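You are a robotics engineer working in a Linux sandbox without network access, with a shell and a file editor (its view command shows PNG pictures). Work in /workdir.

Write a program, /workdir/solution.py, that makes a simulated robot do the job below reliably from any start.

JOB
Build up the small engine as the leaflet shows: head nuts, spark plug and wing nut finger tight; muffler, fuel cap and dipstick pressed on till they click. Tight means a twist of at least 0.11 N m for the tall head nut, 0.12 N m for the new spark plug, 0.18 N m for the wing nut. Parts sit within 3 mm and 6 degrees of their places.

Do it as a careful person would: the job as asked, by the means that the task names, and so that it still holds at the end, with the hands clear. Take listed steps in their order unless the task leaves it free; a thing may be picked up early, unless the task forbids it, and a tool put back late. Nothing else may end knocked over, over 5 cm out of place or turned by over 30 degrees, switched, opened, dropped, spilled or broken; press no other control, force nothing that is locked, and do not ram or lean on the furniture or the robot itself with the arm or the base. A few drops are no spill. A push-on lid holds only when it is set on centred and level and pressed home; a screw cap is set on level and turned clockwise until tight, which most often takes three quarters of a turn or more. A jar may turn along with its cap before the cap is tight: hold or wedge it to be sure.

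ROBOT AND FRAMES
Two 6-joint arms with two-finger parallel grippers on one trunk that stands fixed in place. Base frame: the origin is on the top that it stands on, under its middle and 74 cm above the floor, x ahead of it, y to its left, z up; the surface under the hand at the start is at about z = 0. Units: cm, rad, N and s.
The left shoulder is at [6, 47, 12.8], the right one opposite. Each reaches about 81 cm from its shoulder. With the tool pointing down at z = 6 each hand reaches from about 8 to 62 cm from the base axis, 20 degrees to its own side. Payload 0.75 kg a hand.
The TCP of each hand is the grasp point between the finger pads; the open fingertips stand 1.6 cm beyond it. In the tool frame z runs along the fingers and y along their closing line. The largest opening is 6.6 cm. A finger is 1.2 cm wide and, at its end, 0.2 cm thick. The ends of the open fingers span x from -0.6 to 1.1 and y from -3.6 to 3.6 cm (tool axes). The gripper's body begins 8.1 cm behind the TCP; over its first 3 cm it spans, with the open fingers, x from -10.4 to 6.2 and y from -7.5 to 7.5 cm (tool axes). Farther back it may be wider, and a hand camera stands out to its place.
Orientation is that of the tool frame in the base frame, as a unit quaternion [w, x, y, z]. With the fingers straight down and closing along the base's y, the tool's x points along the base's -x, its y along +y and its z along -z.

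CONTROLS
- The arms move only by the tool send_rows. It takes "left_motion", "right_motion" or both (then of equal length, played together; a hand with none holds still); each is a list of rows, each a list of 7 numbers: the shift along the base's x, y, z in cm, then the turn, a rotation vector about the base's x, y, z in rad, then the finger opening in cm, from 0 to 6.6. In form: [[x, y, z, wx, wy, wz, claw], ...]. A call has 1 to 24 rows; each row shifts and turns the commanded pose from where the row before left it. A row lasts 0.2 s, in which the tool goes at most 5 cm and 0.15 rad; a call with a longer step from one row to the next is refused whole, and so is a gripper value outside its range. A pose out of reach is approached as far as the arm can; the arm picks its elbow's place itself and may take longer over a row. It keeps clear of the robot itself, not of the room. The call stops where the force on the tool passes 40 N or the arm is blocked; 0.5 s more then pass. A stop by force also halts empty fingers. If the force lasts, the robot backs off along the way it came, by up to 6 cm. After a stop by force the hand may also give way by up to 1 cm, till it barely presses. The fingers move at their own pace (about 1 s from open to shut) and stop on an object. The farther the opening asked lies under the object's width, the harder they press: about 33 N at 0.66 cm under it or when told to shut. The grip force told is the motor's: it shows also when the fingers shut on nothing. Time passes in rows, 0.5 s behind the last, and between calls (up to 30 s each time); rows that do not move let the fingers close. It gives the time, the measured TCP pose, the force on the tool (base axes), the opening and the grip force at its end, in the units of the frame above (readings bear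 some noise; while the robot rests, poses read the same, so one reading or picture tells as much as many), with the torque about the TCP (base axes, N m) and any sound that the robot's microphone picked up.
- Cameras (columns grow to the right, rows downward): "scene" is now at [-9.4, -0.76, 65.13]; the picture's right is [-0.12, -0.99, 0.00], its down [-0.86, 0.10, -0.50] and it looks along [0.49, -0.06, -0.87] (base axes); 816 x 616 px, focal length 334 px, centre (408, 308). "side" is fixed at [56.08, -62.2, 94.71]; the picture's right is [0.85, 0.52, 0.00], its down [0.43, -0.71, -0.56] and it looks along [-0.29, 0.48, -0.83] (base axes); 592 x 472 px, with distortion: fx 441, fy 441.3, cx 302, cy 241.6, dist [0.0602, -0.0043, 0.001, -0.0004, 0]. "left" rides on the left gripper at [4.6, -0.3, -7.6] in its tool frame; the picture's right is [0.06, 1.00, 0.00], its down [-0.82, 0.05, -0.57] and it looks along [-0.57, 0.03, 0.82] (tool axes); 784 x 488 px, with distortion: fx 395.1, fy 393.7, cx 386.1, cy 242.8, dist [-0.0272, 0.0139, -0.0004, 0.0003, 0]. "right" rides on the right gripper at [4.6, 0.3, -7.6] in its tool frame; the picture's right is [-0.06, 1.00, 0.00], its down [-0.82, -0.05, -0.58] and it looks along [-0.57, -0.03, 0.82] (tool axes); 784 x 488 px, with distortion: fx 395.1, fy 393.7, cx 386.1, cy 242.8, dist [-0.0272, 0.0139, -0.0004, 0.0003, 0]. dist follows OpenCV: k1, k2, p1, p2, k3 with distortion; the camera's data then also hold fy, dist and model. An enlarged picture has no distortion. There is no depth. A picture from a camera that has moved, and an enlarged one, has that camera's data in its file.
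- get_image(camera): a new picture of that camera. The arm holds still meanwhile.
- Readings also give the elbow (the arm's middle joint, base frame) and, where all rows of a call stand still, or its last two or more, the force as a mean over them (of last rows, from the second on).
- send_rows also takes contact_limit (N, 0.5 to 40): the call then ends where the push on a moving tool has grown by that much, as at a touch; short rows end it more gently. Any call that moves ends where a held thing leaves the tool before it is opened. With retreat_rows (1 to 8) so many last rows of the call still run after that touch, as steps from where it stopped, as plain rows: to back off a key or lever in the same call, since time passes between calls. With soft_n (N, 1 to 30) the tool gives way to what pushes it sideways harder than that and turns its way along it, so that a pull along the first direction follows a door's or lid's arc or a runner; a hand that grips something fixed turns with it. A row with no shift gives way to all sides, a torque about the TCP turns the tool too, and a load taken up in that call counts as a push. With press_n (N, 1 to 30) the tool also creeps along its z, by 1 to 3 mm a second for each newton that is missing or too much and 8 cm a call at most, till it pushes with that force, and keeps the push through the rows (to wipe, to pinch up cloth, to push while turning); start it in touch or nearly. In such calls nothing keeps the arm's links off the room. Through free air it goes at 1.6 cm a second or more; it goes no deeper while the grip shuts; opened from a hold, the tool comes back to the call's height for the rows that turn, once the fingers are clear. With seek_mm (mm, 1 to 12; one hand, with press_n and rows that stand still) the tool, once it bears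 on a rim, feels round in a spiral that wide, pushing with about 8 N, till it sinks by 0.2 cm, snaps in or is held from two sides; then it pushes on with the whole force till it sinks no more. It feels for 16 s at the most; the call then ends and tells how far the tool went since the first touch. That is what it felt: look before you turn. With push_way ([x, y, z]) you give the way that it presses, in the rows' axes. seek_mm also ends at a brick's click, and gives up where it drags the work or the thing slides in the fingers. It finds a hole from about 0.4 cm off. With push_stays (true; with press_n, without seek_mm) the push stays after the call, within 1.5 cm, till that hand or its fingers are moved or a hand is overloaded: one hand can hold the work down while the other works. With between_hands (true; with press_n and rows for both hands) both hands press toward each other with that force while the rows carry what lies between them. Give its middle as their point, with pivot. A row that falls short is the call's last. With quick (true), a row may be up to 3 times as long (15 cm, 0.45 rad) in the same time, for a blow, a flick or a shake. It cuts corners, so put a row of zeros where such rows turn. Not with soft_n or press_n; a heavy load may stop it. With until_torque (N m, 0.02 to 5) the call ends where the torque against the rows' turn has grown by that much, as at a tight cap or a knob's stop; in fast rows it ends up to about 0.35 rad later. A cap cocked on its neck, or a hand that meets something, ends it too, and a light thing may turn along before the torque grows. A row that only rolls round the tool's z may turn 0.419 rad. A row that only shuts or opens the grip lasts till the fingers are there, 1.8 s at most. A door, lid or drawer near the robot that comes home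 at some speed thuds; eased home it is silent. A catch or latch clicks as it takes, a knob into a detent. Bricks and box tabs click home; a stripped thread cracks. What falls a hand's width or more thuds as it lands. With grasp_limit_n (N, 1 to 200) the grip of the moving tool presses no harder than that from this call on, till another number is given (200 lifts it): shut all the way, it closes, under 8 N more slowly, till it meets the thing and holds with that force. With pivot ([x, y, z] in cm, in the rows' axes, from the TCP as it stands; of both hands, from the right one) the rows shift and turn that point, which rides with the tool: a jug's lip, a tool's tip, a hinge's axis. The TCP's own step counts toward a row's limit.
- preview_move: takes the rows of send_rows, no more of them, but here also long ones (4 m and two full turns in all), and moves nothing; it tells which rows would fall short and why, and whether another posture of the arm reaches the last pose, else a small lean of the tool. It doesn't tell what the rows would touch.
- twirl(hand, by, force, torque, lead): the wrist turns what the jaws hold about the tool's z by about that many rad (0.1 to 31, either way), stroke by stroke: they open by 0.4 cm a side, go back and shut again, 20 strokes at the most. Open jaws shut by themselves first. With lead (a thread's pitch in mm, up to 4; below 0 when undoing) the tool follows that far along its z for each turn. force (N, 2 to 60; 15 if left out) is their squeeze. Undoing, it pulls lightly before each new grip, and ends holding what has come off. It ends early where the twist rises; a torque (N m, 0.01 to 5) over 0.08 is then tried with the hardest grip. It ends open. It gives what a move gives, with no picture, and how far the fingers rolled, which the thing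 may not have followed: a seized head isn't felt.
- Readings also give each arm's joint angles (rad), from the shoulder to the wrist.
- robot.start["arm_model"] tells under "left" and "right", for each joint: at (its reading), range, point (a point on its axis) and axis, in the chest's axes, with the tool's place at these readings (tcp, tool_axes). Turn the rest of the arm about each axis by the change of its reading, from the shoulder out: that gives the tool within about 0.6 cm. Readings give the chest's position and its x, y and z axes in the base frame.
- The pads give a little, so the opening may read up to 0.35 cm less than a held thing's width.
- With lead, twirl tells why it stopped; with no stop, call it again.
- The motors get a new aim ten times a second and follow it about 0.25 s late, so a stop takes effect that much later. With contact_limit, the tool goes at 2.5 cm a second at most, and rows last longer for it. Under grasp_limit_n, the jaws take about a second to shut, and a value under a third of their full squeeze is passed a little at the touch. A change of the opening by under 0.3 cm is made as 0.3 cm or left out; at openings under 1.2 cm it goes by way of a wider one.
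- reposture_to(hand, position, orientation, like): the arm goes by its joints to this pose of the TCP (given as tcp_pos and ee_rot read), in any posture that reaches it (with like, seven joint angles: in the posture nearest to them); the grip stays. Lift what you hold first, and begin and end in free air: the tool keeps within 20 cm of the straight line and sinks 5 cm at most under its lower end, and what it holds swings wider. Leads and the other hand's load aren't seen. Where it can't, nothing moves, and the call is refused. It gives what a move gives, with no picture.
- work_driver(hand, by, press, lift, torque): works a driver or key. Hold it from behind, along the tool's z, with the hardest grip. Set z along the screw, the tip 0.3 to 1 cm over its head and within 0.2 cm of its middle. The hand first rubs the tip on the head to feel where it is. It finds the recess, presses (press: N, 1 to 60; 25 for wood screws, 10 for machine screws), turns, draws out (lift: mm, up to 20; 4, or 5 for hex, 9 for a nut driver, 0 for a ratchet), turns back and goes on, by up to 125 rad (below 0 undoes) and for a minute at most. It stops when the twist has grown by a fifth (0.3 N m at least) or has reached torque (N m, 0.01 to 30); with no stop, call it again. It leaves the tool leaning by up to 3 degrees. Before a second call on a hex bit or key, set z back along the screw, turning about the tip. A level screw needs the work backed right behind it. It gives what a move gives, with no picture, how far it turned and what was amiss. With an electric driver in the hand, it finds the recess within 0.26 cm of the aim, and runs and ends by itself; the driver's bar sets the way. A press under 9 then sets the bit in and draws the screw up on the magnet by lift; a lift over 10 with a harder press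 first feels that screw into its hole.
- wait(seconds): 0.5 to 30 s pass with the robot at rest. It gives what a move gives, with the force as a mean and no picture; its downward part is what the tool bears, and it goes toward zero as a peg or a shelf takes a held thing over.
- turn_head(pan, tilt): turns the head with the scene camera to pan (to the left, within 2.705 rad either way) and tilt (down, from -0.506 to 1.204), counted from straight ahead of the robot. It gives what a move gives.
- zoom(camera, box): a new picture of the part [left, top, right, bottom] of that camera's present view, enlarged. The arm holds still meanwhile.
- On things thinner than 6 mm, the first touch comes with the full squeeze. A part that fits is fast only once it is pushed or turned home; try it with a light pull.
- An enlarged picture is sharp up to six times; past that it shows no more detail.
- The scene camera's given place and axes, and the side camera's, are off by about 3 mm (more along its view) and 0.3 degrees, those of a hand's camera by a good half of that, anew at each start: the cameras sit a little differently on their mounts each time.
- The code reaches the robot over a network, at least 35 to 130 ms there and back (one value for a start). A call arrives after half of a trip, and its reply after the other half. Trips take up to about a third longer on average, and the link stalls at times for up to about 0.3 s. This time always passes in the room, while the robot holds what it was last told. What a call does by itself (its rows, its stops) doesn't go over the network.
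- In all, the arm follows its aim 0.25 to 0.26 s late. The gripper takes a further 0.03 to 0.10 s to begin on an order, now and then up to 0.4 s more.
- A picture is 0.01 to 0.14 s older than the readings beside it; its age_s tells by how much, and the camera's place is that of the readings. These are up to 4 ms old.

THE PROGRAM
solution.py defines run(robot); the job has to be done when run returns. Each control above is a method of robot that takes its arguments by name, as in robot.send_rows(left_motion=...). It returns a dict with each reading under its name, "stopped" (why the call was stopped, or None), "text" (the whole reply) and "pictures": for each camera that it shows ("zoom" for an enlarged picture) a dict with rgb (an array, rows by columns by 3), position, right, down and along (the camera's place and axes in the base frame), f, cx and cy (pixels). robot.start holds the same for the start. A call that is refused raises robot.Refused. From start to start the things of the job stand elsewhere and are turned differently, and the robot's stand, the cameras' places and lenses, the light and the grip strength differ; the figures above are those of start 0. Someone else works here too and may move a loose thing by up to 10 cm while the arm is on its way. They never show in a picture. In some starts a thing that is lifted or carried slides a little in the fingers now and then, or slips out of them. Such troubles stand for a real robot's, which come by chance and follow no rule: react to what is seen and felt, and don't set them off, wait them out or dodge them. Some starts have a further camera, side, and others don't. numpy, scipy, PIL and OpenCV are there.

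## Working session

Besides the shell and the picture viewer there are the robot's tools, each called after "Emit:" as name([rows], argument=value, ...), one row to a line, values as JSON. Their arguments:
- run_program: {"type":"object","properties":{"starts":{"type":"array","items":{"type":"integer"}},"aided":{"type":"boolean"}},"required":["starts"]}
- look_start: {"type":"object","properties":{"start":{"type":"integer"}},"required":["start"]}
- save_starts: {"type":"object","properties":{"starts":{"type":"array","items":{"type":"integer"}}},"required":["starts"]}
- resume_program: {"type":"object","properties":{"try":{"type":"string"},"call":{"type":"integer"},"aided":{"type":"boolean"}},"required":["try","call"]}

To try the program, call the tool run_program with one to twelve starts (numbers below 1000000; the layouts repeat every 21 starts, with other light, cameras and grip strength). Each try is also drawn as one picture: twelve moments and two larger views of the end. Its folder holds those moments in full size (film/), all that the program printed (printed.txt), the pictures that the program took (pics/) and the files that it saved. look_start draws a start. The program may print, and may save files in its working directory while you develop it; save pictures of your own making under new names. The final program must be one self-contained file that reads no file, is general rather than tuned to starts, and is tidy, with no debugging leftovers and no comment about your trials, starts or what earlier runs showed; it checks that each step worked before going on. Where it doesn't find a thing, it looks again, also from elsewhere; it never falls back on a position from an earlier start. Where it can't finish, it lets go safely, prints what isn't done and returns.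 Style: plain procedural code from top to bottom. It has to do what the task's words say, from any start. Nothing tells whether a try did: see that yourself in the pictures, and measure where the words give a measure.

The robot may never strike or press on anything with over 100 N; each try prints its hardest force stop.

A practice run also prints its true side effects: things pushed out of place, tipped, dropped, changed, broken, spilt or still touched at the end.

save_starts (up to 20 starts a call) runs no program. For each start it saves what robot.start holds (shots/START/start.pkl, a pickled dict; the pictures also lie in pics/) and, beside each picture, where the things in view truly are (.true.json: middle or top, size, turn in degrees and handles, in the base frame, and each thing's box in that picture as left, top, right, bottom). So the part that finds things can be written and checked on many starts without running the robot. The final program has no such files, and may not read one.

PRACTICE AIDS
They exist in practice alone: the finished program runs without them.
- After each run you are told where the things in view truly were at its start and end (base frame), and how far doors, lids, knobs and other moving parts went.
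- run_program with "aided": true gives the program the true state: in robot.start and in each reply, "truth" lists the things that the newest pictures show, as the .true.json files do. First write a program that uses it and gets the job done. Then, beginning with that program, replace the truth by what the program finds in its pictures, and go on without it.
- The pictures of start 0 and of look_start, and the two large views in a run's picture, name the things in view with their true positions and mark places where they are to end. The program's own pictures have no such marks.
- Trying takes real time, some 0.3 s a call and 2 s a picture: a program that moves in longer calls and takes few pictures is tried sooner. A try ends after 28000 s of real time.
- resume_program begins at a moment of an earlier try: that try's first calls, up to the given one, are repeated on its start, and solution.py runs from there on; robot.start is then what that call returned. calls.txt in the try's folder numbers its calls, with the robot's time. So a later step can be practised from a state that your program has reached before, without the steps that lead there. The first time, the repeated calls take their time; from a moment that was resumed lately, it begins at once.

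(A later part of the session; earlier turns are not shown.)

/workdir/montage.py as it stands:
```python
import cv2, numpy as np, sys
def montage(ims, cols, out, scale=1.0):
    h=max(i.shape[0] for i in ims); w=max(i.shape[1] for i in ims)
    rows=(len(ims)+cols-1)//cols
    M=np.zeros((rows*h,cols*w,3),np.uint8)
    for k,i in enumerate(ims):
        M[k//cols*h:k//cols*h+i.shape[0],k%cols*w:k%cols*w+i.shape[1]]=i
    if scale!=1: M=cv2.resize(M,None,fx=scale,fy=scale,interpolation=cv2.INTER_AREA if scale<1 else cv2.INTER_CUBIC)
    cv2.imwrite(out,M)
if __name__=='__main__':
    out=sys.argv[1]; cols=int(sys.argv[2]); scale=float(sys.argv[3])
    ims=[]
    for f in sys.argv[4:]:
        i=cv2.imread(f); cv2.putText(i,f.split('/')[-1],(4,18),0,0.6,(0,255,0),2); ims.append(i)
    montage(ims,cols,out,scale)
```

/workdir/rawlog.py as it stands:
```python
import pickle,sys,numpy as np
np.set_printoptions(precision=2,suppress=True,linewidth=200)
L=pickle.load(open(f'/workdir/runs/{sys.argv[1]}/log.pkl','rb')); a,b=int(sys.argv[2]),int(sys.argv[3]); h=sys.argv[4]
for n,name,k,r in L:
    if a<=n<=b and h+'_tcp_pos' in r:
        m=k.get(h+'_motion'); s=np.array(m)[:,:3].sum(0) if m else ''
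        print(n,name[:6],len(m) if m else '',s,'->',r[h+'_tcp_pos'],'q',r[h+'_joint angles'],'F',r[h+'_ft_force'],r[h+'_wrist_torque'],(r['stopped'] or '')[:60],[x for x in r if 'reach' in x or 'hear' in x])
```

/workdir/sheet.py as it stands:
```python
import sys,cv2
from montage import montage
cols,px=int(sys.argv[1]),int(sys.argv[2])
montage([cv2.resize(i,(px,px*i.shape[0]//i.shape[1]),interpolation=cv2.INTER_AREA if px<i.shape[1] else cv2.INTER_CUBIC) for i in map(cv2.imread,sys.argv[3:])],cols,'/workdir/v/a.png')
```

Emit:
run_program(starts=[105,106,107,108,109,110,111,112,113,114,115])

```text
start 105: the program ran to its end; ended at 1944 s after 1391 calls; force stops 0; side effects: none; picture: runs/048_start105/film.png
truly, at the start (base frame, cm): intake valve middle [32.3, -14.5, 0.7], turned -75.0 degrees; exhaust valve middle [46.8, -5.1, 0.7], turned 37.0 degrees; dowel sleeve middle [34.8, 41.2, 0.7], turned -97.0 degrees; dowel sleeve middle [57.3, 13.1, 0.7], turned 85.0 degrees; copper head gasket middle [49.7, 26.7, 1.3], turned -80.0 degrees; cylinder head middle [18.5, 20.4, 1.5], turned -111.0 degrees; air cleaner pan middle [50.0, 5.9, 0.7], turned -89.0 degrees; pleated element middle [10.1, -0.3, 1.8], turned -158.0 degrees; air cleaner lid middle [20.8, -31.1, 0.6], turned -23.0 degrees; tank strainer middle [20.0, -0.8, 1.6], turned 99.0 degrees; tall head nut middle [7.6, -25.2, 0.9], turned -25.0 degrees; tall head nut middle [21.6, -46.8, 0.9], turned 80.0 degrees; tall head nut middle [27.5, -21.5, 0.9], turned -105.0 degrees; tall head nut middle [16.9, -19.5, 0.9], turned -143.0 degrees; new spark plug middle [44.0, -32.8, 6.4], turned -96.0 degrees; wing nut middle [36.3, -42.3, 0.8], turned -38.0 degrees
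truly, at the end (base frame, cm): intake valve middle [30.4, -0.1, 12.5], turned -113.0 degrees; exhaust valve middle [33.6, -0.1, 12.5], turned 128.0 degrees; dowel sleeve middle [29.0, 6.5, 16.0], turned -135.0 degrees; dowel sleeve middle [35.6, -1.5, 16.0], turned 46.0 degrees; copper head gasket middle [31.9, 2.4, 16.1], turned -90.0 degrees; cylinder head middle [31.9, 2.4, 17.7], turned -90.0 degrees; air cleaner pan middle [29.0, -7.9, 15.7], turned -133.0 degrees; pleated element middle [28.9, -8.0, 17.1], turned -114.0 degrees; air cleaner lid middle [29.0, -7.9, 18.6], turned -83.0 degrees; tank strainer middle [33.2, 13.6, 14.3], turned -170.0 degrees; tall head nut middle [29.0, 6.5, 19.6], turned -74.0 degrees; tall head nut middle [28.4, -1.5, 19.6], turned -118.0 degrees; tall head nut middle [35.6, -1.5, 19.6], turned -47.0 degrees; tall head nut middle [35.0, 6.5, 19.6], turned -104.0 degrees; new spark plug middle [31.9, 1.2, 21.6], turned 165.0 degrees; wing nut middle [29.0, -8.0, 20.2], turned 140.0 degrees
trouble: the head is not in the hand

start 106: the program ran to its end; ended at 1969 s after 1369 calls; force stops 0; side effects: none; picture: runs/048_start106/film.png
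truly, at the start (base frame, cm): intake valve middle [19.2, -38.2, 0.7], turned -129.0 degrees; exhaust valve middle [28.4, -54.8, 0.7], turned 166.0 degrees; dowel sleeve middle [9.7, 29.3, 0.7], turned -74.0 degrees; dowel sleeve middle [42.9, 16.7, 0.7], turned -139.0 degrees; copper head gasket middle [43.7, 28.9, 1.3], turned -90.0 degrees; cylinder head middle [31.1, 23.4, 1.5], turned -99.0 degrees; air cleaner pan middle [23.5, -20.5, 0.7], turned 24.0 degrees; pleated element middle [16.7, -6.8, 1.8], turned 128.0 degrees; air cleaner lid middle [35.3, -34.8, 0.6], turned 149.0 degrees; tank strainer middle [49.3, 16.9, 1.6], turned 59.0 degrees; tall head nut middle [47.9, -6.5, 0.9], turned 156.0 degrees; tall head nut middle [26.8, -30.6, 0.9], turned -171.0 degrees; tall head nut middle [15.7, -25.9, 0.9], turned 135.0 degrees; new spark plug middle [46.0, -33.7, 6.4], turned -87.0 degrees; wing nut middle [36.4, -27.0, 0.8], turned 129.0 degrees; muffler middle [54.9, 25.7, 2.1], turned -158.0 degrees
truly, at the end (base frame, cm): intake valve middle [30.4, -5.1, 12.5], turned -71.0 degrees; exhaust valve middle [33.6, -5.1, 12.5], turned 121.0 degrees; dowel sleeve middle [29.0, 1.5, 16.0], turned -87.0 degrees; dowel sleeve middle [35.6, -6.5, 16.0], turned -125.0 degrees; copper head gasket middle [32.0, -2.5, 16.1], turned -91.0 degrees; cylinder head middle [32.0, -2.5, 17.6], turned -90.0 degrees; air cleaner pan middle [29.0, -13.0, 15.7], turned 69.0 degrees; pleated element middle [29.1, -13.0, 17.1], turned 142.0 degrees; air cleaner lid middle [29.0, -12.9, 18.6], turned 148.0 degrees; tank strainer middle [33.3, 8.7, 14.3], turned 32.0 degrees; tall head nut middle [35.0, 1.5, 19.6], turned -115.0 degrees; tall head nut middle [28.4,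 -6.5, 19.6], turned -104.0 degrees; tall head nut middle [35.6, -6.5, 19.6], turned -48.0 degrees; tall head nut middle [29.0, 1.5, 19.6], turned -97.0 degrees; new spark plug middle [32.0, -3.7, 21.6], turned 57.0 degrees; wing nut middle [29.0, -13.0, 20.2], turned -148.0 degrees

start 107: the program ran to its end; ended at 1871 s after 1356 calls; force stops 0; side effects: none; picture: runs/048_start107/film.png
truly, at the start (base frame, cm): intake valve middle [13.8, -14.3, 0.7], turned -143.0 degrees; exhaust valve middle [5.5, -32.0, 0.7], turned 61.0 degrees; dowel sleeve middle [22.7, 49.7, 0.7], turned 29.0 degrees; copper head gasket middle [42.1, 23.5, 1.3], turned -91.0 degrees; cylinder head middle [52.9, 3.6, 1.5], turned 77.0 degrees; air cleaner pan middle [13.3, 6.9, 0.7], turned 58.0 degrees; pleated element middle [30.4, -30.1, 1.8], turned 77.0 degrees; air cleaner lid middle [31.9, -48.7, 0.6], turned 132.0 degrees; tank strainer middle [23.4, 21.3, 1.6], turned -158.0 degrees; tall head nut middle [31.8, -17.8, 0.9], turned -49.0 degrees; tall head nut middle [43.0, -43.2, 0.9], turned -35.0 degrees; tall head nut middle [24.3, -31.9, 0.9], turned 65.0 degrees; tall head nut middle [23.7, -15.0, 0.9], turned -91.0 degrees; new spark plug middle [45.3, -21.7, 6.4], turned -89.0 degrees; wing nut middle [39.9, -36.8, 0.8], turned 173.0 degrees; muffler middle [46.3, 40.7, 2.1], turned -106.0 degrees
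truly, at the end (base frame, cm): intake valve middle [30.4, -0.1, 12.5], turned -69.0 degrees; exhaust valve middle [33.6, -0.1, 12.5], turned 66.0 degrees; cylinder head middle [31.9, 2.5, 17.7], turned -90.0 degrees; air cleaner pan middle [29.0, -7.9, 15.7], turned 13.0 degrees; pleated element middle [29.1, -8.0, 17.1], turned 106.0 degrees; air cleaner lid middle [29.1, -8.0, 18.6], turned 162.0 degrees; tank strainer middle [33.3, 13.6, 14.3], turned -27.0 degrees; tall head nut middle [29.0, 6.5, 19.6], turned -177.0 degrees; tall head nut middle [35.6, -1.5, 19.6], turned -41.0 degrees; tall head nut middle [28.4, -1.5, 19.6], turned -179.0 degrees; tall head nut middle [35.0, 6.5, 19.6], turned -76.0 degrees; new spark plug middle [31.9, 1.3, 21.6], turned 152.0 degrees; wing nut middle [29.0, -8.0, 20.2], turned -111.0 degrees; muffler middle [38.6, -6.3, 16.6], turned 106.0 degrees; fuel cap middle [33.2, 13.7, 15.5], turned 99.0 degrees; dipstick middle [25.2, 9.5, 11.2], turned -89.0 degrees

start 108: the program ran to its end; ended at 2156 s after 1468 calls; force stops 0; side effects: none; picture: runs/048_start108/film.png
truly, at the start (base frame, cm): intake valve middle [52.4, 6.8, 0.7], turned -120.0 degrees; exhaust valve middle [33.1, -19.0, 0.7], turned 127.0 degrees; dowel sleeve middle [31.3, 18.8, 0.7], turned 170.0 degrees; dowel sleeve middle [51.7, 22.7, 0.7], turned 131.0 degrees; copper head gasket middle [41.5, 28.5, 1.3], turned -90.0 degrees; cylinder head middle [6.6, 23.9, 1.5], turned 149.0 degrees; air cleaner pan middle [29.2, -35.7, 0.7], turned 39.0 degrees; pleated element middle [52.8, -1.5, 1.8], turned -18.0 degrees; air cleaner lid middle [19.0, -16.2, 0.6], turned 50.0 degrees; tank strainer middle [29.6, 28.8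, 1.6], turned -78.0 degrees; tall head nut middle [9.9, -3.3, 0.9], turned 56.0 degrees; tall head nut middle [42.6, -5.3, 0.9], turned 39.0 degrees; tall head nut middle [11.1, 2.9, 0.9], turned -56.0 degrees; tall head nut middle [16.3, -39.1, 0.9], turned -174.0 degrees; new spark plug middle [46.4, -30.9, 6.4], turned -86.0 degrees; wing nut middle [18.3, -32.9, 0.8], turned 20.0 degrees
truly, at the end (base frame, cm): intake valve middle [30.4, -0.1, 12.5], turned -52.0 degrees; exhaust valve middle [33.6, -0.1, 12.5], turned 90.0 degrees; dowel sleeve middle [29.0, 6.5, 16.0], turned 105.0 degrees; copper head gasket middle [31.9, 2.5, 16.1], turned -89.0 degrees; cylinder head middle [32.0, 2.6, 17.7], turned -90.0 degrees; air cleaner pan middle [29.0, -8.0, 15.7], turned 84.0 degrees; pleated element middle [28.9, -8.0, 17.1], turned 12.0 degrees; air cleaner lid middle [29.0, -7.9, 18.6], turned -26.0 degrees; tank strainer middle [33.2, 13.7, 14.3], turned -91.0 degrees; tall head nut middle [29.0, 6.5, 19.6], turned -147.0 degrees; tall head nut middle [28.4, -1.5, 19.6], turned 170.0 degrees; tall head nut middle [35.6, -1.5, 19.6], turned -55.0 degrees; tall head nut middle [35.0, 6.5, 19.6], turned 107.0 degrees; new spark plug middle [32.0, 1.4, 21.6], turned 74.0 degrees; wing nut middle [29.0, -8.0, 20.2], turned -127.0 degrees; muffler middle [38.6, -6.3, 16.6], turned -78.0 degrees
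trouble: the gasket is not in the hand
trouble: the head nut cannot be taken
trouble: the spark plug does not get tight

start 109: the program ran to its end; ended at 1995 s after 1341 calls; force stops 0; side effects: none; picture: runs/048_start109/film.png
truly, at the start (base frame, cm): intake valve middle [20.2, 2.6, 0.7], turned -116.0 degrees; exhaust valve middle [30.1, -23.7, 0.7], turned -9.0 degrees; dowel sleeve middle [52.4, 10.3, 0.7], turned 146.0 degrees; dowel sleeve middle [49.1, 18.8, 0.7], turned -106.0 degrees; copper head gasket middle [36.3, 32.3, 1.3], turned -71.0 degrees; cylinder head middle [44.8, 51.6, 1.5], turned -86.0 degrees; air cleaner pan middle [35.1, -40.4, 0.7], turned -125.0 degrees; pleated element middle [20.8, -26.3, 1.8], turned 33.0 degrees; air cleaner lid middle [19.5, -16.0, 0.6], turned 137.0 degrees; tank strainer middle [14.9, 34.8, 1.6], turned 54.0 degrees; tall head nut middle [46.6, 6.6, 0.9], turned 46.0 degrees; tall head nut middle [10.8, -17.1, 0.9], turned 73.0 degrees; tall head nut middle [13.7, -4.7, 0.9], turned -88.0 degrees; tall head nut middle [47.3, -2.0, 0.9], turned -111.0 degrees; new spark plug middle [46.2, -24.1, 6.4], turned -80.0 degrees; wing nut middle [28.2, -16.0, 0.8], turned -71.0 degrees
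truly, at the end (base frame, cm): intake valve middle [30.4, 4.9, 12.5], turned -29.0 degrees; exhaust valve middle [33.6, 4.9, 12.5], turned 148.0 degrees; dowel sleeve middle [29.0, 11.5, 16.0], turned 140.0 degrees; dowel sleeve middle [35.6, 3.5, 16.0], turned -165.0 degrees; copper head gasket middle [32.0, 7.4, 16.1], turned -90.0 degrees; cylinder head middle [32.0, 7.5, 17.7], turned -90.0 degrees; air cleaner pan middle [29.0, -3.0, 15.7], turned -65.0 degrees; pleated element middle [29.0, -3.1, 17.1], turned 32.0 degrees; air cleaner lid middle [29.0, -3.0, 18.6], turned 121.0 degrees; tank strainer middle [33.2, 18.6, 14.3], turned 57.0 degrees; tall head nut middle [35.0, 11.5, 19.6], turned 63.0 degrees; tall head nut middle [29.0, 11.5, 19.6], turned -138.0 degrees; tall head nut middle [35.6, 3.5, 19.6], turned -62.0 degrees; tall head nut middle [28.4, 3.5, 19.6], turned -160.0 degrees; new spark plug middle [32.1, 6.3, 21.6], turned 53.0 degrees; wing nut middle [29.0, -3.0, 20.2], turned 158.0 degrees
trouble: the dowel sleeve is not where it was
trouble: the dowel sleeve cannot be taken
trouble: the dowel sleeve cannot be taken

start 110: the program ran to its end; ended at 1826 s after 1293 calls; force stops 0; side effects: none; picture: runs/048_start110/film.png
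truly, at the start (base frame, cm): intake valve middle [38.3, -22.6, 0.7], turned 71.0 degrees; exhaust valve middle [28.6, -25.1, 0.7], turned -12.0 degrees; dowel sleeve middle [21.2, 8.0, 0.7], turned -59.0 degrees; dowel sleeve middle [20.4, 3.5, 0.7], turned 114.0 degrees; copper head gasket middle [40.5, 24.9, 1.3], turned -108.0 degrees; cylinder head middle [20.4, 33.0, 1.5], turned 34.0 degrees; air cleaner pan middle [49.2, -0.9, 0.7], turned 19.0 degrees; pleated element middle [18.6, -24.3, 1.8], turned 2.0 degrees; air cleaner lid middle [23.7, -55.1, 0.6], turned -141.0 degrees; tank strainer middle [63.0, 9.2, 1.6], turned -166.0 degrees; tall head nut middle [12.8, -10.4, 0.9], turned 30.0 degrees; tall head nut middle [18.1, -10.7, 0.9], turned -163.0 degrees; tall head nut middle [42.3, -54.6, 0.9], turned -87.0 degrees; tall head nut middle [17.2, -36.5, 0.9], turned 89.0 degrees; new spark plug middle [38.3, -38.3, 6.4], turned -120.0 degrees; wing nut middle [34.4, -52.8, 0.8], turned -40.0 degrees
truly, at the end (base frame, cm): intake valve middle [30.4, -10.1, 12.5], turned -2.0 degrees; dowel sleeve middle [29.0, -3.5, 16.0], turned 134.0 degrees; dowel sleeve middle [35.6, -11.5, 16.0], turned 12.0 degrees; copper head gasket middle [31.9, -7.5, 16.1], turned -90.0 degrees; cylinder head middle [32.0, -7.4, 17.6], turned -90.0 degrees; air cleaner pan middle [29.1, -18.0, 15.7], turned 4.0 degrees; pleated element middle [29.1, -18.0, 17.1], turned 62.0 degrees; air cleaner lid middle [29.0, -18.0, 18.6], turned -96.0 degrees; tank strainer middle [33.2, 3.7, 14.3], turned 164.0 degrees; tall head nut middle [35.0, -3.5, 19.6], turned 33.0 degrees; tall head nut middle [28.4, -11.5, 19.6], turned 126.0 degrees; tall head nut middle [29.0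, -3.5, 19.6], turned -91.0 degrees; tall head nut middle [35.6, -11.5, 19.6], turned -46.0 degrees; new spark plug middle [32.0, -8.6, 21.6], turned -109.0 degrees; wing nut middle [29.0, -18.0, 20.2], turned 151.0 degrees; muffler middle [38.6, -16.3, 16.6], turned -33.0 degrees

start 111: the program ran to its end; ended at 1751 s after 1268 calls; force stops 0; side effects: none; picture: runs/048_start111/film.png
truly, at the start (base frame, cm): intake valve middle [34.3, -23.5, 0.7], turned -171.0 degrees; exhaust valve middle [42.2, -7.1, 0.7], turned -113.0 degrees; dowel sleeve middle [12.1, 4.5, 0.7], turned 107.0 degrees; dowel sleeve middle [15.3, 22.7, 0.7], turned -72.0 degrees; copper head gasket middle [40.6, 30.6, 1.3], turned -71.0 degrees; cylinder head middle [23.9, 27.5, 1.5], turned -75.0 degrees; air cleaner pan middle [51.2, 0.2, 0.7], turned 20.0 degrees; pleated element middle [15.9, -15.8, 1.8], turned 127.0 degrees; air cleaner lid middle [24.4, -38.9, 0.6], turned 0.0 degrees; tank strainer middle [9.2, 30.8, 1.6], turned 27.0 degrees; tall head nut middle [45.8, 8.5, 0.9], turned -170.0 degrees; tall head nut middle [11.3, 14.0, 0.9], turned 95.0 degrees; tall head nut middle [30.1, -17.6, 0.9], turned -116.0 degrees; tall head nut middle [41.1, -0.5, 0.9], turned -160.0 degrees; new spark plug middle [40.9, -29.5, 6.4], turned -88.0 degrees; wing nut middle [24.9, -18.4, 0.8], turned -117.0 degrees
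truly, at the end (base frame, cm): intake valve middle [25.4, -0.1, 12.5], turned -118.0 degrees; exhaust valve middle [28.6, -0.1, 12.5], turned 95.0 degrees; dowel sleeve middle [30.6, -1.5, 16.0], turned 75.0 degrees; dowel sleeve middle [24.0, 6.5, 16.0], turned -45.0 degrees; copper head gasket middle [27.0, 2.5, 16.1], turned -90.0 degrees; cylinder head middle [27.0, 2.4, 17.6], turned -90.0 degrees; air cleaner pan middle [24.0, -8.1, 15.7], turned 65.0 degrees; pleated element middle [23.9, -8.0, 17.1], turned 96.0 degrees; air cleaner lid middle [23.9, -8.0, 18.6], turned 1.0 degrees; tank strainer middle [28.3, 13.6, 14.3], turned 16.0 degrees; tall head nut middle [24.0, 6.5, 19.6], turned 152.0 degrees; tall head nut middle [30.0, 6.5, 19.6], turned 16.0 degrees; tall head nut middle [30.6, -1.5, 19.6], turned -49.0 degrees; tall head nut middle [23.4, -1.5, 19.6], turned -180.0 degrees; new spark plug middle [26.9, 1.2, 21.6], turned 5.0 degrees; wing nut middle [24.0, -8.0, 20.2], turned -110.0 degrees
trouble: the fingers do not get down to the head
trouble: the lid is not where it was

start 112: the program ran to its end; ended at 1885 s after 1396 calls; force stops 0; side effects: none; picture: runs/048_start112/film.png
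truly, at the start (base frame, cm): intake valve middle [23.4, -17.6, 0.7], turned 171.0 degrees; exhaust valve middle [16.2, -31.2, 0.7], turned 114.0 degrees; dowel sleeve middle [22.2, 38.4, 0.7], turned -106.0 degrees; dowel sleeve middle [45.7, 21.0, 0.7], turned 84.0 degrees; copper head gasket middle [51.3, 30.1, 1.3], turned -79.0 degrees; cylinder head middle [29.8, 26.5, 1.5], turned 40.0 degrees; air cleaner pan middle [53.4, 7.6, 0.7], turned -50.0 degrees; pleated element middle [51.8, -1.6, 1.8], turned -86.0 degrees; air cleaner lid middle [10.3, -18.6, 0.6], turned -50.0 degrees; tank strainer middle [43.3, 40.8, 1.6], turned 179.0 degrees; tall head nut middle [25.5, -33.8, 0.9], turned -103.0 degrees; tall head nut middle [45.2, -2.2, 0.9], turned -62.0 degrees; tall head nut middle [44.9, -43.0, 0.9], turned 172.0 degrees; tall head nut middle [38.7, -44.5, 0.9], turned -69.0 degrees; new spark plug middle [35.4, -26.2, 6.4], turned -74.0 degrees; wing nut middle [30.0, -44.7, 0.8], turned 1.0 degrees
truly, at the end (base frame, cm): intake valve middle [30.4, -0.1, 12.5], turned -30.0 degrees; dowel sleeve middle [29.0, 6.5, 16.0], turned -129.0 degrees; dowel sleeve middle [35.6, -1.5, 16.0], turned 15.0 degrees; copper head gasket middle [32.0, 2.5, 16.1], turned -90.0 degrees; cylinder head middle [31.9, 2.5, 17.7], turned -90.0 degrees; air cleaner pan middle [29.0, -8.0, 15.7], turned -51.0 degrees; pleated element middle [28.9, -7.9, 17.1], turned -27.0 degrees; air cleaner lid middle [28.9, -8.1, 18.6], turned -36.0 degrees; tank strainer middle [33.1, 13.6, 14.3], turned 150.0 degrees; tall head nut middle [35.6, -1.5, 19.6], turned -38.0 degrees; tall head nut middle [28.4, -1.5, 19.6], turned -97.0 degrees; tall head nut middle [35.0, 6.5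, 19.6], turned -75.0 degrees; tall head nut middle [29.0, 6.5, 19.6], turned -72.0 degrees; new spark plug middle [31.9, 1.3, 21.6], turned 149.0 degrees; wing nut middle [29.0, -8.0, 20.2], turned 167.0 degrees; muffler middle [38.6, -6.3, 16.6], turned 104.0 degrees

start 113: the program ran to its end; ended at 1977 s after 1373 calls; force stops 0; side effects: none; picture: runs/048_start113/film.png
truly, at the start (base frame, cm): intake valve middle [13.3, -19.7, 0.7], turned -132.0 degrees; exhaust valve middle [48.7, -5.1, 0.7], turned -95.0 degrees; dowel sleeve middle [25.2, 19.5, 0.7], turned -171.0 degrees; dowel sleeve middle [30.5, 9.6, 0.7], turned 62.0 degrees; copper head gasket middle [43.0, 21.4, 1.3], turned -88.0 degrees; cylinder head middle [29.2, 31.3, 1.5], turned 23.0 degrees; air cleaner pan middle [11.8, -5.1, 0.7], turned 26.0 degrees; pleated element middle [19.4, -56.7, 1.8], turned -34.0 degrees; air cleaner lid middle [31.8, -31.0, 0.6], turned -178.0 degrees; tank strainer middle [59.5, 28.9, 1.6], turned 151.0 degrees; tall head nut middle [45.2, 3.0, 0.9], turned 4.0 degrees; tall head nut middle [37.8, -26.1, 0.9], turned 75.0 degrees; tall head nut middle [38.6, -37.4, 0.9], turned -157.0 degrees; tall head nut middle [11.8, -33.2, 0.9], turned 72.0 degrees; new spark plug middle [45.5, -42.1, 6.4], turned -97.0 degrees; wing nut middle [35.7, -20.4, 0.7], turned 98.0 degrees
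truly, at the end (base frame, cm): intake valve middle [30.4, -10.1, 12.5], turned -122.0 degrees; exhaust valve middle [33.6, -10.1, 12.5], turned 120.0 degrees; dowel sleeve middle [29.0, -3.5, 16.0], turned 119.0 degrees; copper head gasket middle [32.0, -7.5, 16.1], turned -90.0 degrees; cylinder head middle [32.0, -7.5, 17.6], turned -90.0 degrees; air cleaner pan middle [29.0, -17.9, 15.7], turned -34.0 degrees; pleated element middle [29.1, -18.0, 17.1], turned 57.0 degrees; air cleaner lid middle [29.0, -18.0, 18.6], turned -175.0 degrees; tank strainer middle [33.2, 3.7, 14.3], turned 105.0 degrees; tall head nut middle [35.0, -3.5, 19.6], turned 104.0 degrees; tall head nut middle [28.4, -11.5, 19.6], turned -174.0 degrees; tall head nut middle [35.6, -11.5, 19.6], turned -49.0 degrees; tall head nut middle [29.0, -3.5, 19.6], turned -77.0 degrees; new spark plug middle [32.0, -8.7, 21.6], turned -115.0 degrees; wing nut middle [29.0, -18.0, 20.2], turned -112.0 degrees; muffler middle [38.6, -16.3, 16.6], turned -10.0 degrees
trouble: the head nut is not where it was

start 114: the program ran to its end; ended at 1930 s after 1374 calls; force stops 2, the hardest at 46 N; side effects: none; picture: runs/048_start114/film.png
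truly, at the start (base frame, cm): intake valve middle [20.5, 2.5, 0.7], turned 168.0 degrees; exhaust valve middle [43.6, -38.4, 0.7], turned -153.0 degrees; dowel sleeve middle [26.1, 43.2, 0.7], turned 97.0 degrees; dowel sleeve middle [29.8, 51.4, 0.7], turned 131.0 degrees; copper head gasket middle [53.1, 19.5, 1.3], turned -66.0 degrees; cylinder head middle [11.5, 16.0, 1.5], turned -108.0 degrees; air cleaner pan middle [30.1, -15.3, 0.7], turned -118.0 degrees; pleated element middle [6.5, -17.6, 1.8], turned -23.0 degrees; air cleaner lid middle [31.8, -32.3, 0.6], turned 116.0 degrees; tank strainer middle [31.0, 24.3, 1.6], turned -111.0 degrees; tall head nut middle [22.2, -0.3, 0.9], turned -103.0 degrees; tall head nut middle [34.2, -22.9, 0.9], turned 84.0 degrees; tall head nut middle [8.6, -10.2, 0.9], turned -71.0 degrees; tall head nut middle [13.6, -28.4, 0.9], turned 3.0 degrees; new spark plug middle [44.1, -23.2, 6.4], turned -80.0 degrees; wing nut middle [21.4, -31.5, 0.8], turned -148.0 degrees
truly, at the end (base frame, cm): intake valve middle [30.4, -0.1, 12.5], turned 29.0 degrees; exhaust valve middle [33.6, -0.1, 12.5], turned 128.0 degrees; copper head gasket middle [32.0, 2.5, 16.1], turned -90.0 degrees; cylinder head middle [32.0, 2.5, 17.6], turned -90.0 degrees; air cleaner pan middle [29.0, -8.0, 15.7], turned 17.0 degrees; pleated element middle [29.0, -8.0, 17.1], turned -53.0 degrees; air cleaner lid middle [29.0, -7.9, 18.6], turned -170.0 degrees; tank strainer middle [33.2, 13.7, 14.3], turned 125.0 degrees; tall head nut middle [28.4, -1.5, 19.6], turned -135.0 degrees; tall head nut middle [35.6, -1.5, 19.6], turned -52.0 degrees; tall head nut middle [35.0, 6.5, 19.6], turned 32.0 degrees; tall head nut middle [29.0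, 6.5, 19.6], turned -92.0 degrees; new spark plug middle [32.0, 1.3, 21.6], turned 144.0 degrees; wing nut middle [29.0, -8.0, 20.2], turned 166.0 degrees; muffler middle [38.6, -6.3, 16.6], turned -34.0 degrees; fuel cap middle [33.2, 13.7, 15.5], turned 135.0 degrees
trouble: the arm was held up

start 115: the program ran to its end; ended at 1854 s after 1352 calls; force stops 0; side effects: none; picture: runs/048_start115/film.png
truly, at the start (base frame, cm): intake valve middle [19.4, -37.7, 0.7], turned -166.0 degrees; exhaust valve middle [45.0, -52.9, 0.7], turned -43.0 degrees; dowel sleeve middle [45.2, 19.1, 0.7], turned -98.0 degrees; dowel sleeve middle [17.2, 8.1, 0.7], turned 148.0 degrees; copper head gasket middle [53.2, 17.8, 1.3], turned -94.0 degrees; cylinder head middle [11.3, 28.4, 1.5], turned -78.0 degrees; air cleaner pan middle [21.3, -24.8, 0.7], turned 11.0 degrees; pleated element middle [15.1, -1.9, 1.8], turned 98.0 degrees; air cleaner lid middle [24.7, -54.4, 0.6], turned -37.0 degrees; tank strainer middle [10.9, 10.0, 1.6], turned 144.0 degrees; tall head nut middle [9.4, -16.5, 0.9], turned -29.0 degrees; tall head nut middle [10.9, -22.7, 0.9], turned 33.0 degrees; tall head nut middle [29.2, -29.4, 0.9], turned 159.0 degrees; tall head nut middle [30.8, -24.6, 0.9], turned 27.0 degrees; new spark plug middle [43.5, -36.4, 6.4], turned -77.0 degrees; wing nut middle [28.8, -43.7, 0.8], turned -83.0 degrees
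truly, at the end (base frame, cm): intake valve middle [30.4, -10.1, 12.5], turned -86.0 degrees; exhaust valve middle [33.6, -10.1, 12.5], turned 132.0 degrees; dowel sleeve middle [35.6, -11.5, 16.0], turned -164.0 degrees; dowel sleeve middle [29.0, -3.5, 16.0], turned 89.0 degrees; copper head gasket middle [32.0, -7.5, 16.1], turned -90.0 degrees; cylinder head middle [32.0, -7.5, 17.6], turned -90.0 degrees; air cleaner pan middle [29.0, -18.0, 15.7], turned -4.0 degrees; pleated element middle [29.1, -18.0, 17.1], turned 9.0 degrees; air cleaner lid middle [28.9, -18.1, 18.6], turned 23.0 degrees; tank strainer middle [33.3, 3.7, 14.3], turned 174.0 degrees; tall head nut middle [29.0, -3.5, 19.6], turned -43.0 degrees; tall head nut middle [35.6, -11.5, 19.6], turned -50.0 degrees; tall head nut middle [35.0, -3.5, 19.6], turned -138.0 degrees; tall head nut middle [28.4, -11.5, 19.6], turned -104.0 degrees; new spark plug middle [32.0, -8.7, 21.6], turned 29.0 degrees; wing nut middle [29.0, -18.0, 20.2], turned -112.0 degrees
```

```bash
cd /workdir; ./odd 048; grep -a "REVISED" runs/048*/log.txt | cut -c1-140
```

```text
== start105 done 19 snaps 6
[336|484s] TROUBLE the head is not in the hand ['bring:277', 'take:193', '<lambda>:48', 'sight_held:97']
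== start106 done 19 snaps 6
== start107 done 19 snaps 6
== start108 done 19 snaps 6
[249|359s] TROUBLE the gasket is not in the hand ['bring:277', 'take:193', '<lambda>:48', 'sight_held:97']
[787|1140s] TROUBLE the head nut cannot be taken ['bring:282', 'doubt:24']
[979|1448s] TROUBLE the spark plug does not get tight ['screw_down:371']
[1245|1857s]    !  in row 1 (right hand): the held thing left the tool
== start109 done 19 snaps 6
[157|239s] TROUBLE the dowel sleeve is not where it was ['bring:277', 'take:165', 'doubt:24']
[158|244s] TROUBLE the dowel sleeve cannot be taken ['bring:282', 'doubt:24']
[240|366s] TROUBLE the dowel sleeve cannot be taken ['bring:282', 'doubt:24']
== start110 done 19 snaps 6
== start111 done 19 snaps 6
[340|435s] TROUBLE the fingers do not get down to the head ['bring:277', 'take:186']
[930|1302s] TROUBLE the lid is not where it was ['bring:277', 'take:165', 'doubt:24']
== start112 done 19 snaps 6
== start113 done 19 snaps 6
[600|839s] TROUBLE the head nut is not where it was ['bring:277', 'take:165', 'doubt:24']
== start114 done 19 snaps 6
[178|316s]    !  in row 5 (right hand): the force on the tool passed its limit at 40 N
[183|318s]    !  in row 3 (right hand): the force on the tool passed its limit at 46 N
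[184|320s] TROUBLE the arm was held up ['<lambda>:48', 'press_home:379', 'hover_over:322', 'park:276', 'travel:269']
== start115 done 19 snaps 6
runs/048_start107/log.txt:[148|226s]   REVISED [ 1.5   0.93  0.86 -0.22  0.94 -2.48]
runs/048_start108/log.txt:[703|986s]   REVISED [1.39 0.5  1.69 0.54 0.51 2.46]
runs/048_start110/log.txt:[199|297s]   REVISED [0.95 0.43 1.16 0.31 1.52 1.72]
runs/048_start114/log.txt:[71|158s]   REVISED [-0.59  0.71  1.33  0.31  1.65  0.7 ]
runs/048_start114/log.txt:[699|1023s]   REVISED [ 1.36  0.19  2.11 -0.07  0.61  0.78]
runs/048_start115/log.txt:[717|988s]   REVISED [ 1.41  0.42  1.75  0.11  1.27 -2.33]
```

```bash
cd /workdir && echo 105; ./lg 048_start105 312 345 | cut -c1-170 | head -14; echo 108; ./lg 048_start108 232 252 | cut -c1-170| head -12; ./lg 048_start108 670 800 | cut -c1-170 | grep -a "plan\|STEP\|held\|REV\|revise\|TROU\|survey" | uniq -f1 | head -40
```

```text
105
[312|448s] seated gasket -0.04 0.68 n 809 at [-0.05 -0.06 -0.02] tilt 0.4
[312|448s] truth []
[312|448s] == checkpoint done gasket
[312|448s] STEP head
[313|448s] plan head at [18.2 20.3 -0.] 0.48 left lean 15 [0. -0.08 2.75] [-1.3 -0.1 2.4 0.3 0.7 -1.1] [-1.1 0.5 1. 0.2 1.6 -1.1]
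[316|456s] part head 0.67 n 931 off [-0.08 -0.11 -0.02] [0.1 -0.1 0.1]
[322|462s] part head 0.68 n 1771 off [-0.07 -0.11 -0.02] [0.2 -0.1 0.1]
[325|466s] part head 0.49 n 2546 off [-0.07 -0.11 -0.02] [0.1 -0.1 0.1]
[332|480s] fingers (0,) w=0.0 g=0.0 F=[0.7, 4.1, 0.4] M=[-0.1, 0.02, -0.06]
[334|483s] fingers (0,) w=0.0 g=0.1 F=[3.0, -3.5, 0.2] M=[0.15, 0.06, 0.05]
[336|484s] held head 0.08 (0.08/0.09) n 475 off [-0.03 -0.07 0.] [1.2 0.6 0.7] w=0.0
[336|484s] TROUBLE the head is not in the hand ['bring:277', 'take:193', '<lambda>:48', 'sight_held:97']
[337|488s] STEP head
108
[232|329s] over seat [-0.02 0.01 0.61] w=1.09 g=33.2 F=[1.8, -4.3, 4.2] M=[0.11, 0.07, 0.02]
[232|329s] over seat [-0.02 0.01 0.61] w=1.09 g=33.2 F=[1.8, -4.3, 4.2] M=[0.11, 0.07, 0.02]
[233|331s] fingers (2.1900000000000004,) w=2.18 g=0.0 F=[4.5, -6.0, 1.9] M=[0.08, 0.05, -0.04]
[237|332s] seated dowel sleeve -0.01 0.62 n 214 at [-0. 0.04 -0.03] tilt 0.8
[237|332s] truth []
[237|332s] == checkpoint done dowel sleeve
[237|332s] STEP gasket
[237|332s] plan gasket at [41.6 28.6 1.2] 1.60 left lean 8 [-3.2 -0.2 0.1] [-0.5 0.2 2. -0.2 0.9 1.2] [-1.1 0.4 1.1 -0.1 1.5 0.5]
[241|345s] part gasket 0.87 n 195 off [0. 0.05 -0.08] [0.2 0.1 -0.1]
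[243|347s] part gasket 0.84 n 384 off [0. 0.05 -0.09] [0.1 0. -0.]
[245|350s] part gasket 0.82 n 571 off [0.01 0.07 -0.09] [0.1 0.1 -0.]
[247|357s] fingers (0,) w=0.0 g=0.1 F=[-1.9, 1.3, 0.0] M=[-0.09, -0.09, -0.03]
[686|956s] plan head nut at [17.8 -38.9 1.1] 5.37 right lean 133 [0. 0. 1.9] [0.4 0. 2.5 0.2 1.2 -0.3] [1.3 0.5 1.7 0.9 0.5 1.7]
[703|986s] held head nut 0.82 (0.25/0.82) n 88 off [0.01 0.43 -0.05] [12.6 7.8 -15.7] w=1.41
[703|986s] revise 0.59 0.38
[703|986s] REVISED [1.39 0.5 1.69 0.54 0.51 2.46]
[709|1002s] plan head nut at [11.7 6. 1.1] 2.03 left lean 82 [0. 0. 1.9] [-1.4 0.2 2.1 -0. 0.6 0.] [-0.5 0.6 1.3 -1.4 1.8 -1.2]
[729|1029s] held head nut 0.93 (0.93/0.94) n 123 off [0.03 0.08 -0.03] [-0.1 0.2 -0.7] w=1.6
[729|1029s] revise 0.11 0.01
[735|1044s] held head nut 0.71 (0.71/0.70) n 441 off [0.07 -0.12 -0.02] [-0. 1.1 -0.2] w=1.6
[739|1046s] held head nut 0.75 (0.75/0.76) n 441 off [0.02 0.06 -0.01] [-0. 0. -0.2] w=1.6
[787|1140s] STEP head nut
[787|1140s] plan head nut at [45.7 13. 1.1] inf
[787|1140s] TROUBLE the head nut cannot be taken ['bring:282', 'doubt:24']
[789|1178s] STEP head nut
```

```bash
cd /workdir && echo 108 plug; ./lg 048_start108 925 1020 | cut -c1-150 | head -50; ./lg 048_start108 1235 1262 | cut -c1-150 | head -20; echo 114; ./lg 048_start114 150 190 | cut -c1-170 | head -24; python3 rawlog.py 048_start114 172 184 right | cut -c1-220
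```

```text
108 plug
[927|1384s] fingers (0,) w=2.02 g=32.9 F=[2.1, 0.7, 0.4] M=[0.01, 0.1, 0.02]
[929|1385s] held spark plug 0.56 (0.56/0.63) n 167 off [-0.09 -0.01 -0.04] [0.2 1. 0.1] w=2.02
[929|1385s] revise 0.12 0.02
[935|1396s] held spark plug 0.55 (0.45/0.55) n 370 off [-0.17 0.05 -0.05] [-0.9 -0.3 -0.2] w=1.98
[939|1398s] held spark plug 0.61 (0.61/0.60) n 368 off [-0. -0.03 -0.04] [0.2 0.3 0.1] w=1.98
[947|1407s] over seat [0.03 -0.04 0.98] w=1.98 g=32.9 F=[9.4, 16.6, 7.2] M=[-0.17, 0.02, 0.04]
[951|1411s] over seat [-0.05 -0.04 0.47] w=1.98 g=32.6 F=[6.9, 14.1, 6.6] M=[-0.17, 0.03, -0.05]
[952|1412s] over seat [-0.06 -0.03 0.47] w=1.98 g=32.8 F=[8.1, 15.8, 8.3] M=[-0.29, 0.08, -0.01]
[952|1412s] over seat [-0.06 -0.03 0.47] w=1.98 g=32.8 F=[8.1, 15.8, 8.3] M=[-0.29, 0.08, -0.01]
[953|1413s] fingers (3.08,) w=3.07 g=0.1 F=[3.1, 7.5, 4.3] M=[-0.19, -0.01, -0.04]
[957|1415s] seated spark plug 0.53 0.59 n 470 at [-0.1 -0.08 0.48] tilt 0.3
[963|1429s] seated spark plug 0.52 0.55 n 662 at [-0.08 -0.07 0.5] tilt 0.3
[974|1440s] ! send_rows stopped=stopped in row 5 (left hand): the torque grew by the amount asked; the commanded pose is now the measured one
[975|1443s] roll 1.05/4.69 twist -0.02 w=2.18 [-0.08 -1.17 19.74] 1.1
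[976|1444s] roll 0.08/0.08 twist 0.23 w=2.14 [-0.12 -1.21 19.74] 1.0
[977|1444s] roll 0.08/0.08 twist 0.36 w=2.11 [-0.14 -1.17 19.73] 1.2
[979|1448s] TROUBLE the spark plug does not get tight ['screw_down:371']
[981|1456s] STEP spark plug
[986|1463s] seated spark plug 0.51 0.57 n 817 at [-0.01 0.12 0.58] tilt 0.1
[990|1470s] seated spark plug 0.51 0.60 n 683 at [-0.02 0.07 0.49] tilt 0.3
[1002|1488s] roll 4.60/4.62 twist 0.11 w=2.24 [-0. -1.16 19.98] 1.5
[1004|1498s] roll 5.21/5.24 twist 0.08 w=2.27 [0.04 -1.15 20.46] 2.2
[1006|1506s] roll 5.21/5.24 twist 0.11 w=2.24 [-0.02 -1.14 20.27] 1.8
[1008|1515s] roll 5.22/5.24 twist 0.13 w=2.24 [0.03 -1.18 20.08] 1.8
[1010|1522s] roll 1.36/1.38 twist 0.10 w=1.98 [-0.47 -1.17 20.11] 1.4
[1020|1531s] roll 0.30/0.30 twist 0.29 w=1.98 [0.28 -1.01 20.1] 2.1
[1242|1855s] roll 0.14/0.15 twist 0.22 w=1.7 [-2.93 -10.53 20.37] 0.7
[1245|1857s] ! send_rows stopped=stopped in row 1 (right hand): the held thing left the tool; the commanded pose is now the measured one
[1247|1860s] roll 0.14/0.15 twist 0.26 w=1.7 [-2.82 -10.46 20.4] 0.8
[1248|1861s] roll 0.08/0.08 twist 0.33 w=1.76 [-2.81 -10.46 20.4] 0.9
[1249|1862s] roll 0.08/0.08 twist 0.34 w=1.73 [-2.82 -10.48 20.39] 0.8
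[1250|1863s] roll 0.08/0.08 twist 0.55 w=1.86 [-2.81 -10.48 20.38] 0.8
[1255|1866s] seated wing nut -0.02 0.60 n 686 at [0.02 0.02 -0.06] tilt 0.2
[1255|1866s] truth []
[1255|1866s] == checkpoint done wing nut
[1255|1866s] STEP strainer
[1256|1866s] plan strainer at [29.8 28.9 0.] 0.97 left lean 0 [0. 0. 3.1] [-0.6 0. 2.2 0. 0.9 -0.1] [-0.9 0.3 1.4 0. 1.5 -0.1]
[1259|1877s] part strainer 0.78 n 167 off [-0.08 0.02 -0.01] [-1.1 -0.6 -0.]
[1262|1879s] part strainer 0.72 n 334 off [-0.06 0.02 0.06] [-0.9 -1.2 -0.]
114
[153|283s] part exhaust valve 0.74 n 407 off [0.09 -0.15 -0.24] [0.6 -0.4 -0.1]
[158|288s] fingers (0,) w=0.46 g=33.2 F=[-1.4, 0.0, 0.8] M=[-0.06, -0.02, -0.04]
[160|289s] held exhaust valve 0.74 (0.74/0.81) n 51 off [0.03 0.07 0.02] [-0.4 0.1 0.3] w=0.44
[160|289s] revise 0.25 0.01
[166|301s] held exhaust valve 0.70 (0.39/0.70) n 153 off [0.14 -0.09 -0.23] [1.4 1. -1.] w=0.44
[172|304s] held exhaust valve 0.67 (0.67/0.67) n 152 off [0.01 -0.03 -0.01] [-0.2 -0. 0.1] w=0.44
[174|307s] over seat [-0. -0.02 5.28] w=0.44 g=32.9 F=[-0.1, 1.5, 4.0] M=[-0.19, 0.13, -0.03]
[174|307s] over seat [-0. -0.02 5.28] w=0.44 g=32.9 F=[-0.1, 1.5, 4.0] M=[-0.19, 0.13, -0.03]
[175|308s] over seat [0.03 -0.05 4.31] w=0.44 g=33.2 F=[1.0, -0.2, 3.6] M=[-0.14, 0.13, -0.05]
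[175|308s] over seat [0.03 -0.05 4.31] w=0.44 g=33.2 F=[1.0, -0.2, 3.6] M=[-0.14, 0.13, -0.05]
[176|314s] fingers (2.74,) w=1.62 g=0.0 F=[1.2, -2.8, -0.6] M=[0.26, 0.06, 0.2]
[178|316s] ! send_rows stopped=stopped in row 5 (right hand): the force on the tool passed its limit at 40 N (the readings are from after the
[182|318s] seated exhaust valve 2.26 0.62 n 105 at [0.02 0. 2.25] tilt 1.1
[183|318s] ! send_rows stopped=stopped in row 3 (right hand): the force on the tool passed its limit at 46 N (the readings are from after the
[184|320s] TROUBLE the arm was held up ['<lambda>:48', 'press_home:379', 'hover_over:322', 'park:276', 'travel:269']
[186|329s] STEP exhaust valve
173 repost   -> [33.09, -0.76, 19.55] q [1.171, 0.265, 0.0, 1.464, -0.454, 0.909, 0.901] F [1.1, -1.0, 3.4] [-0.17, 0.12, 0.01]  []
174 send_r 4 [-0.    0.01 -0.94] -> [33.07, -0.74, 18.62] q [1.171, 0.271, 0.0, 1.487, -0.464, 0.883, 0.915] F [-0.1, 1.5, 4.0] [-0.19, 0.13, -0.03]  []
175 send_r 4 [ 0.21 -0.12 -0.9 ] -> [33.11, -0.76, 17.65] q [1.171, 0.281, 0.0, 1.504, -0.476, 0.864, 0.941] F [1.0, -0.2, 3.6] [-0.14, 0.13, -0.05]  []
176 send_r 3 [0.03 0.05 0.78] -> [33.09, -0.69, 17.68] q [1.173, 0.281, 0.0, 1.504, -0.483, 0.862, 0.949] F [1.2, -2.8, -0.6] [0.26, 0.06, 0.2]  []
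177 send_r 5 [-0.05  0.1   1.77] -> [33.11, -0.69, 17.7] q [1.169, 0.284, 0.0, 1.496, -0.468, 0.871, 0.939] F [0.4, -5.1, -16.3] [0.43, -0.25, 0.11]  []
178 send_r 6 [-2.15 -1.31  1.33] -> [33.11, -0.69, 17.7] q [1.169, 0.284, 0.0, 1.496, -0.468, 0.871, 0.942] F [-2.7, -3.2, -0.4] [0.13, -0.13, 0.06] stopped in row 5 (right hand): the force on the tool passed  []
179 repost   -> [33.11, -0.69, 17.7] q [1.169, 0.284, 0.0, 1.496, -0.466, 0.871, 0.942] F [-2.0, -2.8, -3.2] [0.11, -0.24, -0.08]  []
183 send_r 12 [-16.8  -26.09  14.18] -> [32.84, -0.59, 17.84] q [1.169, 0.278, 0.0, 1.501, -0.445, 0.86, 0.908] F [-1.6, -2.9, -0.5] [0.11, 0.01, 0.12] stopped in row 3 (right hand): the force on the tool passed  []
184 repost   -> [32.82, -0.67, 17.78] q [1.168, 0.278, 0.0, 1.501, -0.445, 0.866, 0.909] F [-0.6, -1.4, -0.9] [0.11, -0.08, 0.04]  []
```

```bash
cd /workdir && for f in runs/03[4-9]_start*/log.txt runs/04*_start*/log.txt; do grep -a "STEP\|passed its limit\|blocked\|fingers (" $f | awk -v f=$(echo $f | cut -d/ -f2) '/STEP/{s=$3" "$4} /fingers/{g=$3" "$4} /passed its limit|blocked/{ match($0,/at [0-9]+ N/); print f,$1,s,"|",g,"|",substr($0,RSTART,RLENGTH)}'; done; echo; echo caught on letting go:; for f in runs/03[4-9]_start*/log.txt runs/04*_start*/log.txt; do grep -a "STEP\|fingers (" $f | awk -v f=$(echo $f | cut -d/ -f2) '/STEP/{s=$3" "$4} /fingers \([1-9]/{a=$3; gsub(/[(,)]/,"",a); w=$4; sub(/w=/,"",w); if(a>6.6)a=6.6; if (w<a-0.12) print f,$1,s,a,w}'; done; ./lg 048_start108 739 800 | cut -c1-200 | grep -av "roll\|over seat\|inf" | head -12; ./lg 048_start108 | grep -a "survey:" | cut -c1-420
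```

```text
034_start4 [140|196s] exhaust valve | (2.74,) w=1.55 | at 40 N
034_start4 [145|198s] exhaust valve | (2.74,) w=1.55 | at 44 N
036_start0 [202|268s] dowel sleeve | (2.76,) w=2.75 | at 44 N
040_start1 [202|293s] intake valve | (3.12,) w=2.16 | at 40 N
040_start7 [897|1342s] head  | (0,) w=4.94 | at 47 N
048_start114 [178|316s] exhaust valve | (2.74,) w=1.62 | at 40 N
048_start114 [183|318s] exhaust valve | (2.74,) w=1.62 | at 46 N

caught on letting go:
034_start4 [139|196s] exhaust valve 2.74 1.55
036_start8 [389|483s] head  5.22 5.02
037_start13 [150|233s] exhaust valve 2.76 1.62
037_start15 [366|496s] head  5.319999999999999 5.11
039_start18 [150|269s] exhaust valve 2.76 1.63
039_start20 [546|646s] head  5.319999999999999 5.08
040_start1 [200|292s] intake valve 3.12 2.16
040_start1 [988|1262s] head  5.22 4.86
040_start6 [631|813s] head  5.38 5.24
045_start17 [458|613s] head  5.31 5.1
048_start105 [418|574s] head  5.319999999999999 5.09
048_start114 [176|314s] exhaust valve 2.74 1.62
048_start114 [375|541s] head  5.31 5.1
[739|1046s] held head nut 0.75 (0.75/0.76) n 441 off [0.02 0.06 -0.01] [-0. 0. -0.2] w=1.6
[742|1051s] fingers (2.7,) w=2.72 g=0.0 F=[-4.5, 2.1, -0.1] M=[0.21, -0.03, 0.12]
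[746|1053s] seated head nut 0.73 0.62 n 635 at [-0.01 0. 0.74] tilt 0.9
[750|1061s] seated head nut 0.68 0.70 n 617 at [0.04 -0.01 0.61] tilt 0.4
[787|1140s] seated head nut -0.02 0.70 n 535 at [0. 0.01 -0.02] tilt 1.0
[787|1140s] truth []
[787|1140s] == checkpoint done head nut
[787|1140s] STEP head nut
[787|1140s] TROUBLE the head nut cannot be taken ['bring:282', 'doubt:24']
[789|1178s] STEP head nut
[78|136s] survey: head[7 24] gasket[42 29] strainer[30 29] dipstick[47 -36] spark plug[47 -31] muffler[42 40] pan[29 -36] lid[19 -16] element[53 -1] e
[374|493s] survey: dipstick[47 -36] spark plug[47 -31] muffler[42 40] strainer[30 29] pan[29 -36] lid[19 -16] element[53 -1] head nut[16 -39] head nut
[825|1210s] survey: dipstick[47 -36] spark plug[47 -31] muffler[42 40] pan[29 -36] lid[19 -16] strainer[30 29] wing nut[18 -33] element[53 -1] fuel ca
```

```bash
cd /workdir && rm -f v/a.png; python3 sheet.py 3 420 runs/048_start114/ov/0172_*held* runs/048_start114/ov/0182_*set*; ./lg 048_start109 150 300 | cut -c1-170 | grep -a "plan\|STEP\|blob\|part \|TROU\|survey\|fallen" | uniq -f1 | head -30
```

```text
[152|227s] STEP dowel sleeve
[152|227s] plan dowel sleeve at [33.5 27.8 0.5] inf
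[152|227s] plan dowel sleeve at [52.5 10.3 -0.] 1.49 left lean 15 [0. 0. 0.85] [-0.7 0.8 1. -0. 1.1 0.1] [-1. 0.1 1.6 0.1 1.2 -0.2]
[155|239s] part dowel sleeve False 0.27 n 108 off [1.68 -3. 0.13] [-4.1 -14. -0.]
[157|239s] TROUBLE the dowel sleeve is not where it was ['bring:277', 'take:165', 'doubt:24']
[158|244s] STEP dowel sleeve
[158|244s] plan dowel sleeve at [33.5 27.8 0.5] inf
[158|244s] TROUBLE the dowel sleeve cannot be taken ['bring:282', 'doubt:24']
[158|244s] STEP dowel sleeve
[194|319s] blob left [48. -3.] 249 head nut
[195|319s] blob left [47. 5.] 275 head nut
[195|319s] survey: dipstick[47 -29] spark plug[46 -24] head[45 52] gasket[36 32] dowel sleeve[34 27] element[21 -26] muffler[55 26] pan[35 -40] fuel c
[195|319s] == checkpoint survey
[195|319s] plan dowel sleeve at [33.5 27.9 0.5] inf
[195|319s] plan dowel sleeve at [56.5 3. -0.] 1.82 left lean 30 [0. 0. 0.85] [-0.7 1. 0.8 -0.1 0.9 0.1] [-1. -0.1 1.9 -0.1 0.8 0.1]
[197|324s] part dowel sleeve 0.65 n 105 off [0.23 -0.27 0.03] [0.2 0.3 -0.]
[202|329s] part dowel sleeve 0.64 n 211 off [0.24 -0.29 0.02] [0.1 0.4 0.]
[211|337s] part dowel sleeve 0.65 n 318 off [0.23 -0.28 0.03] [0.3 0.5 -0.]
[240|366s] STEP dowel sleeve
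[240|366s] plan dowel sleeve at [33.5 27.9 0.5] inf
[240|366s] TROUBLE the dowel sleeve cannot be taken ['bring:282', 'doubt:24']
[242|403s] STEP dowel sleeve
[281|455s] blob left [37. 32.] 600 gasket
[282|455s] blob left [47. 6.] 254 head nut
[283|455s] blob left [47. 8.] 37 None
[293|466s] blob right [48. -1.] 197 head nut
[293|466s] survey: dipstick[47 -29] spark plug[46 -24] head[45 52] element[21 -26] muffler[55 26] pan[35 -40] fuel cap[31 46] strainer[15 35] lid[20 -
[293|466s] == checkpoint survey
[293|466s] plan dowel sleeve at [49.3 18.7 -0.] 1.54 left lean 15 [0. 0. 0.85] [-0.6 0.5 1.5 0. 0.8 -0.1] [-0.9 0.5 1. -0.2 1.4 0.7]
[296|476s] part dowel sleeve 0.62 n 108 off [0.23 -0.1 0.07] [0.1 0. -0.]
```

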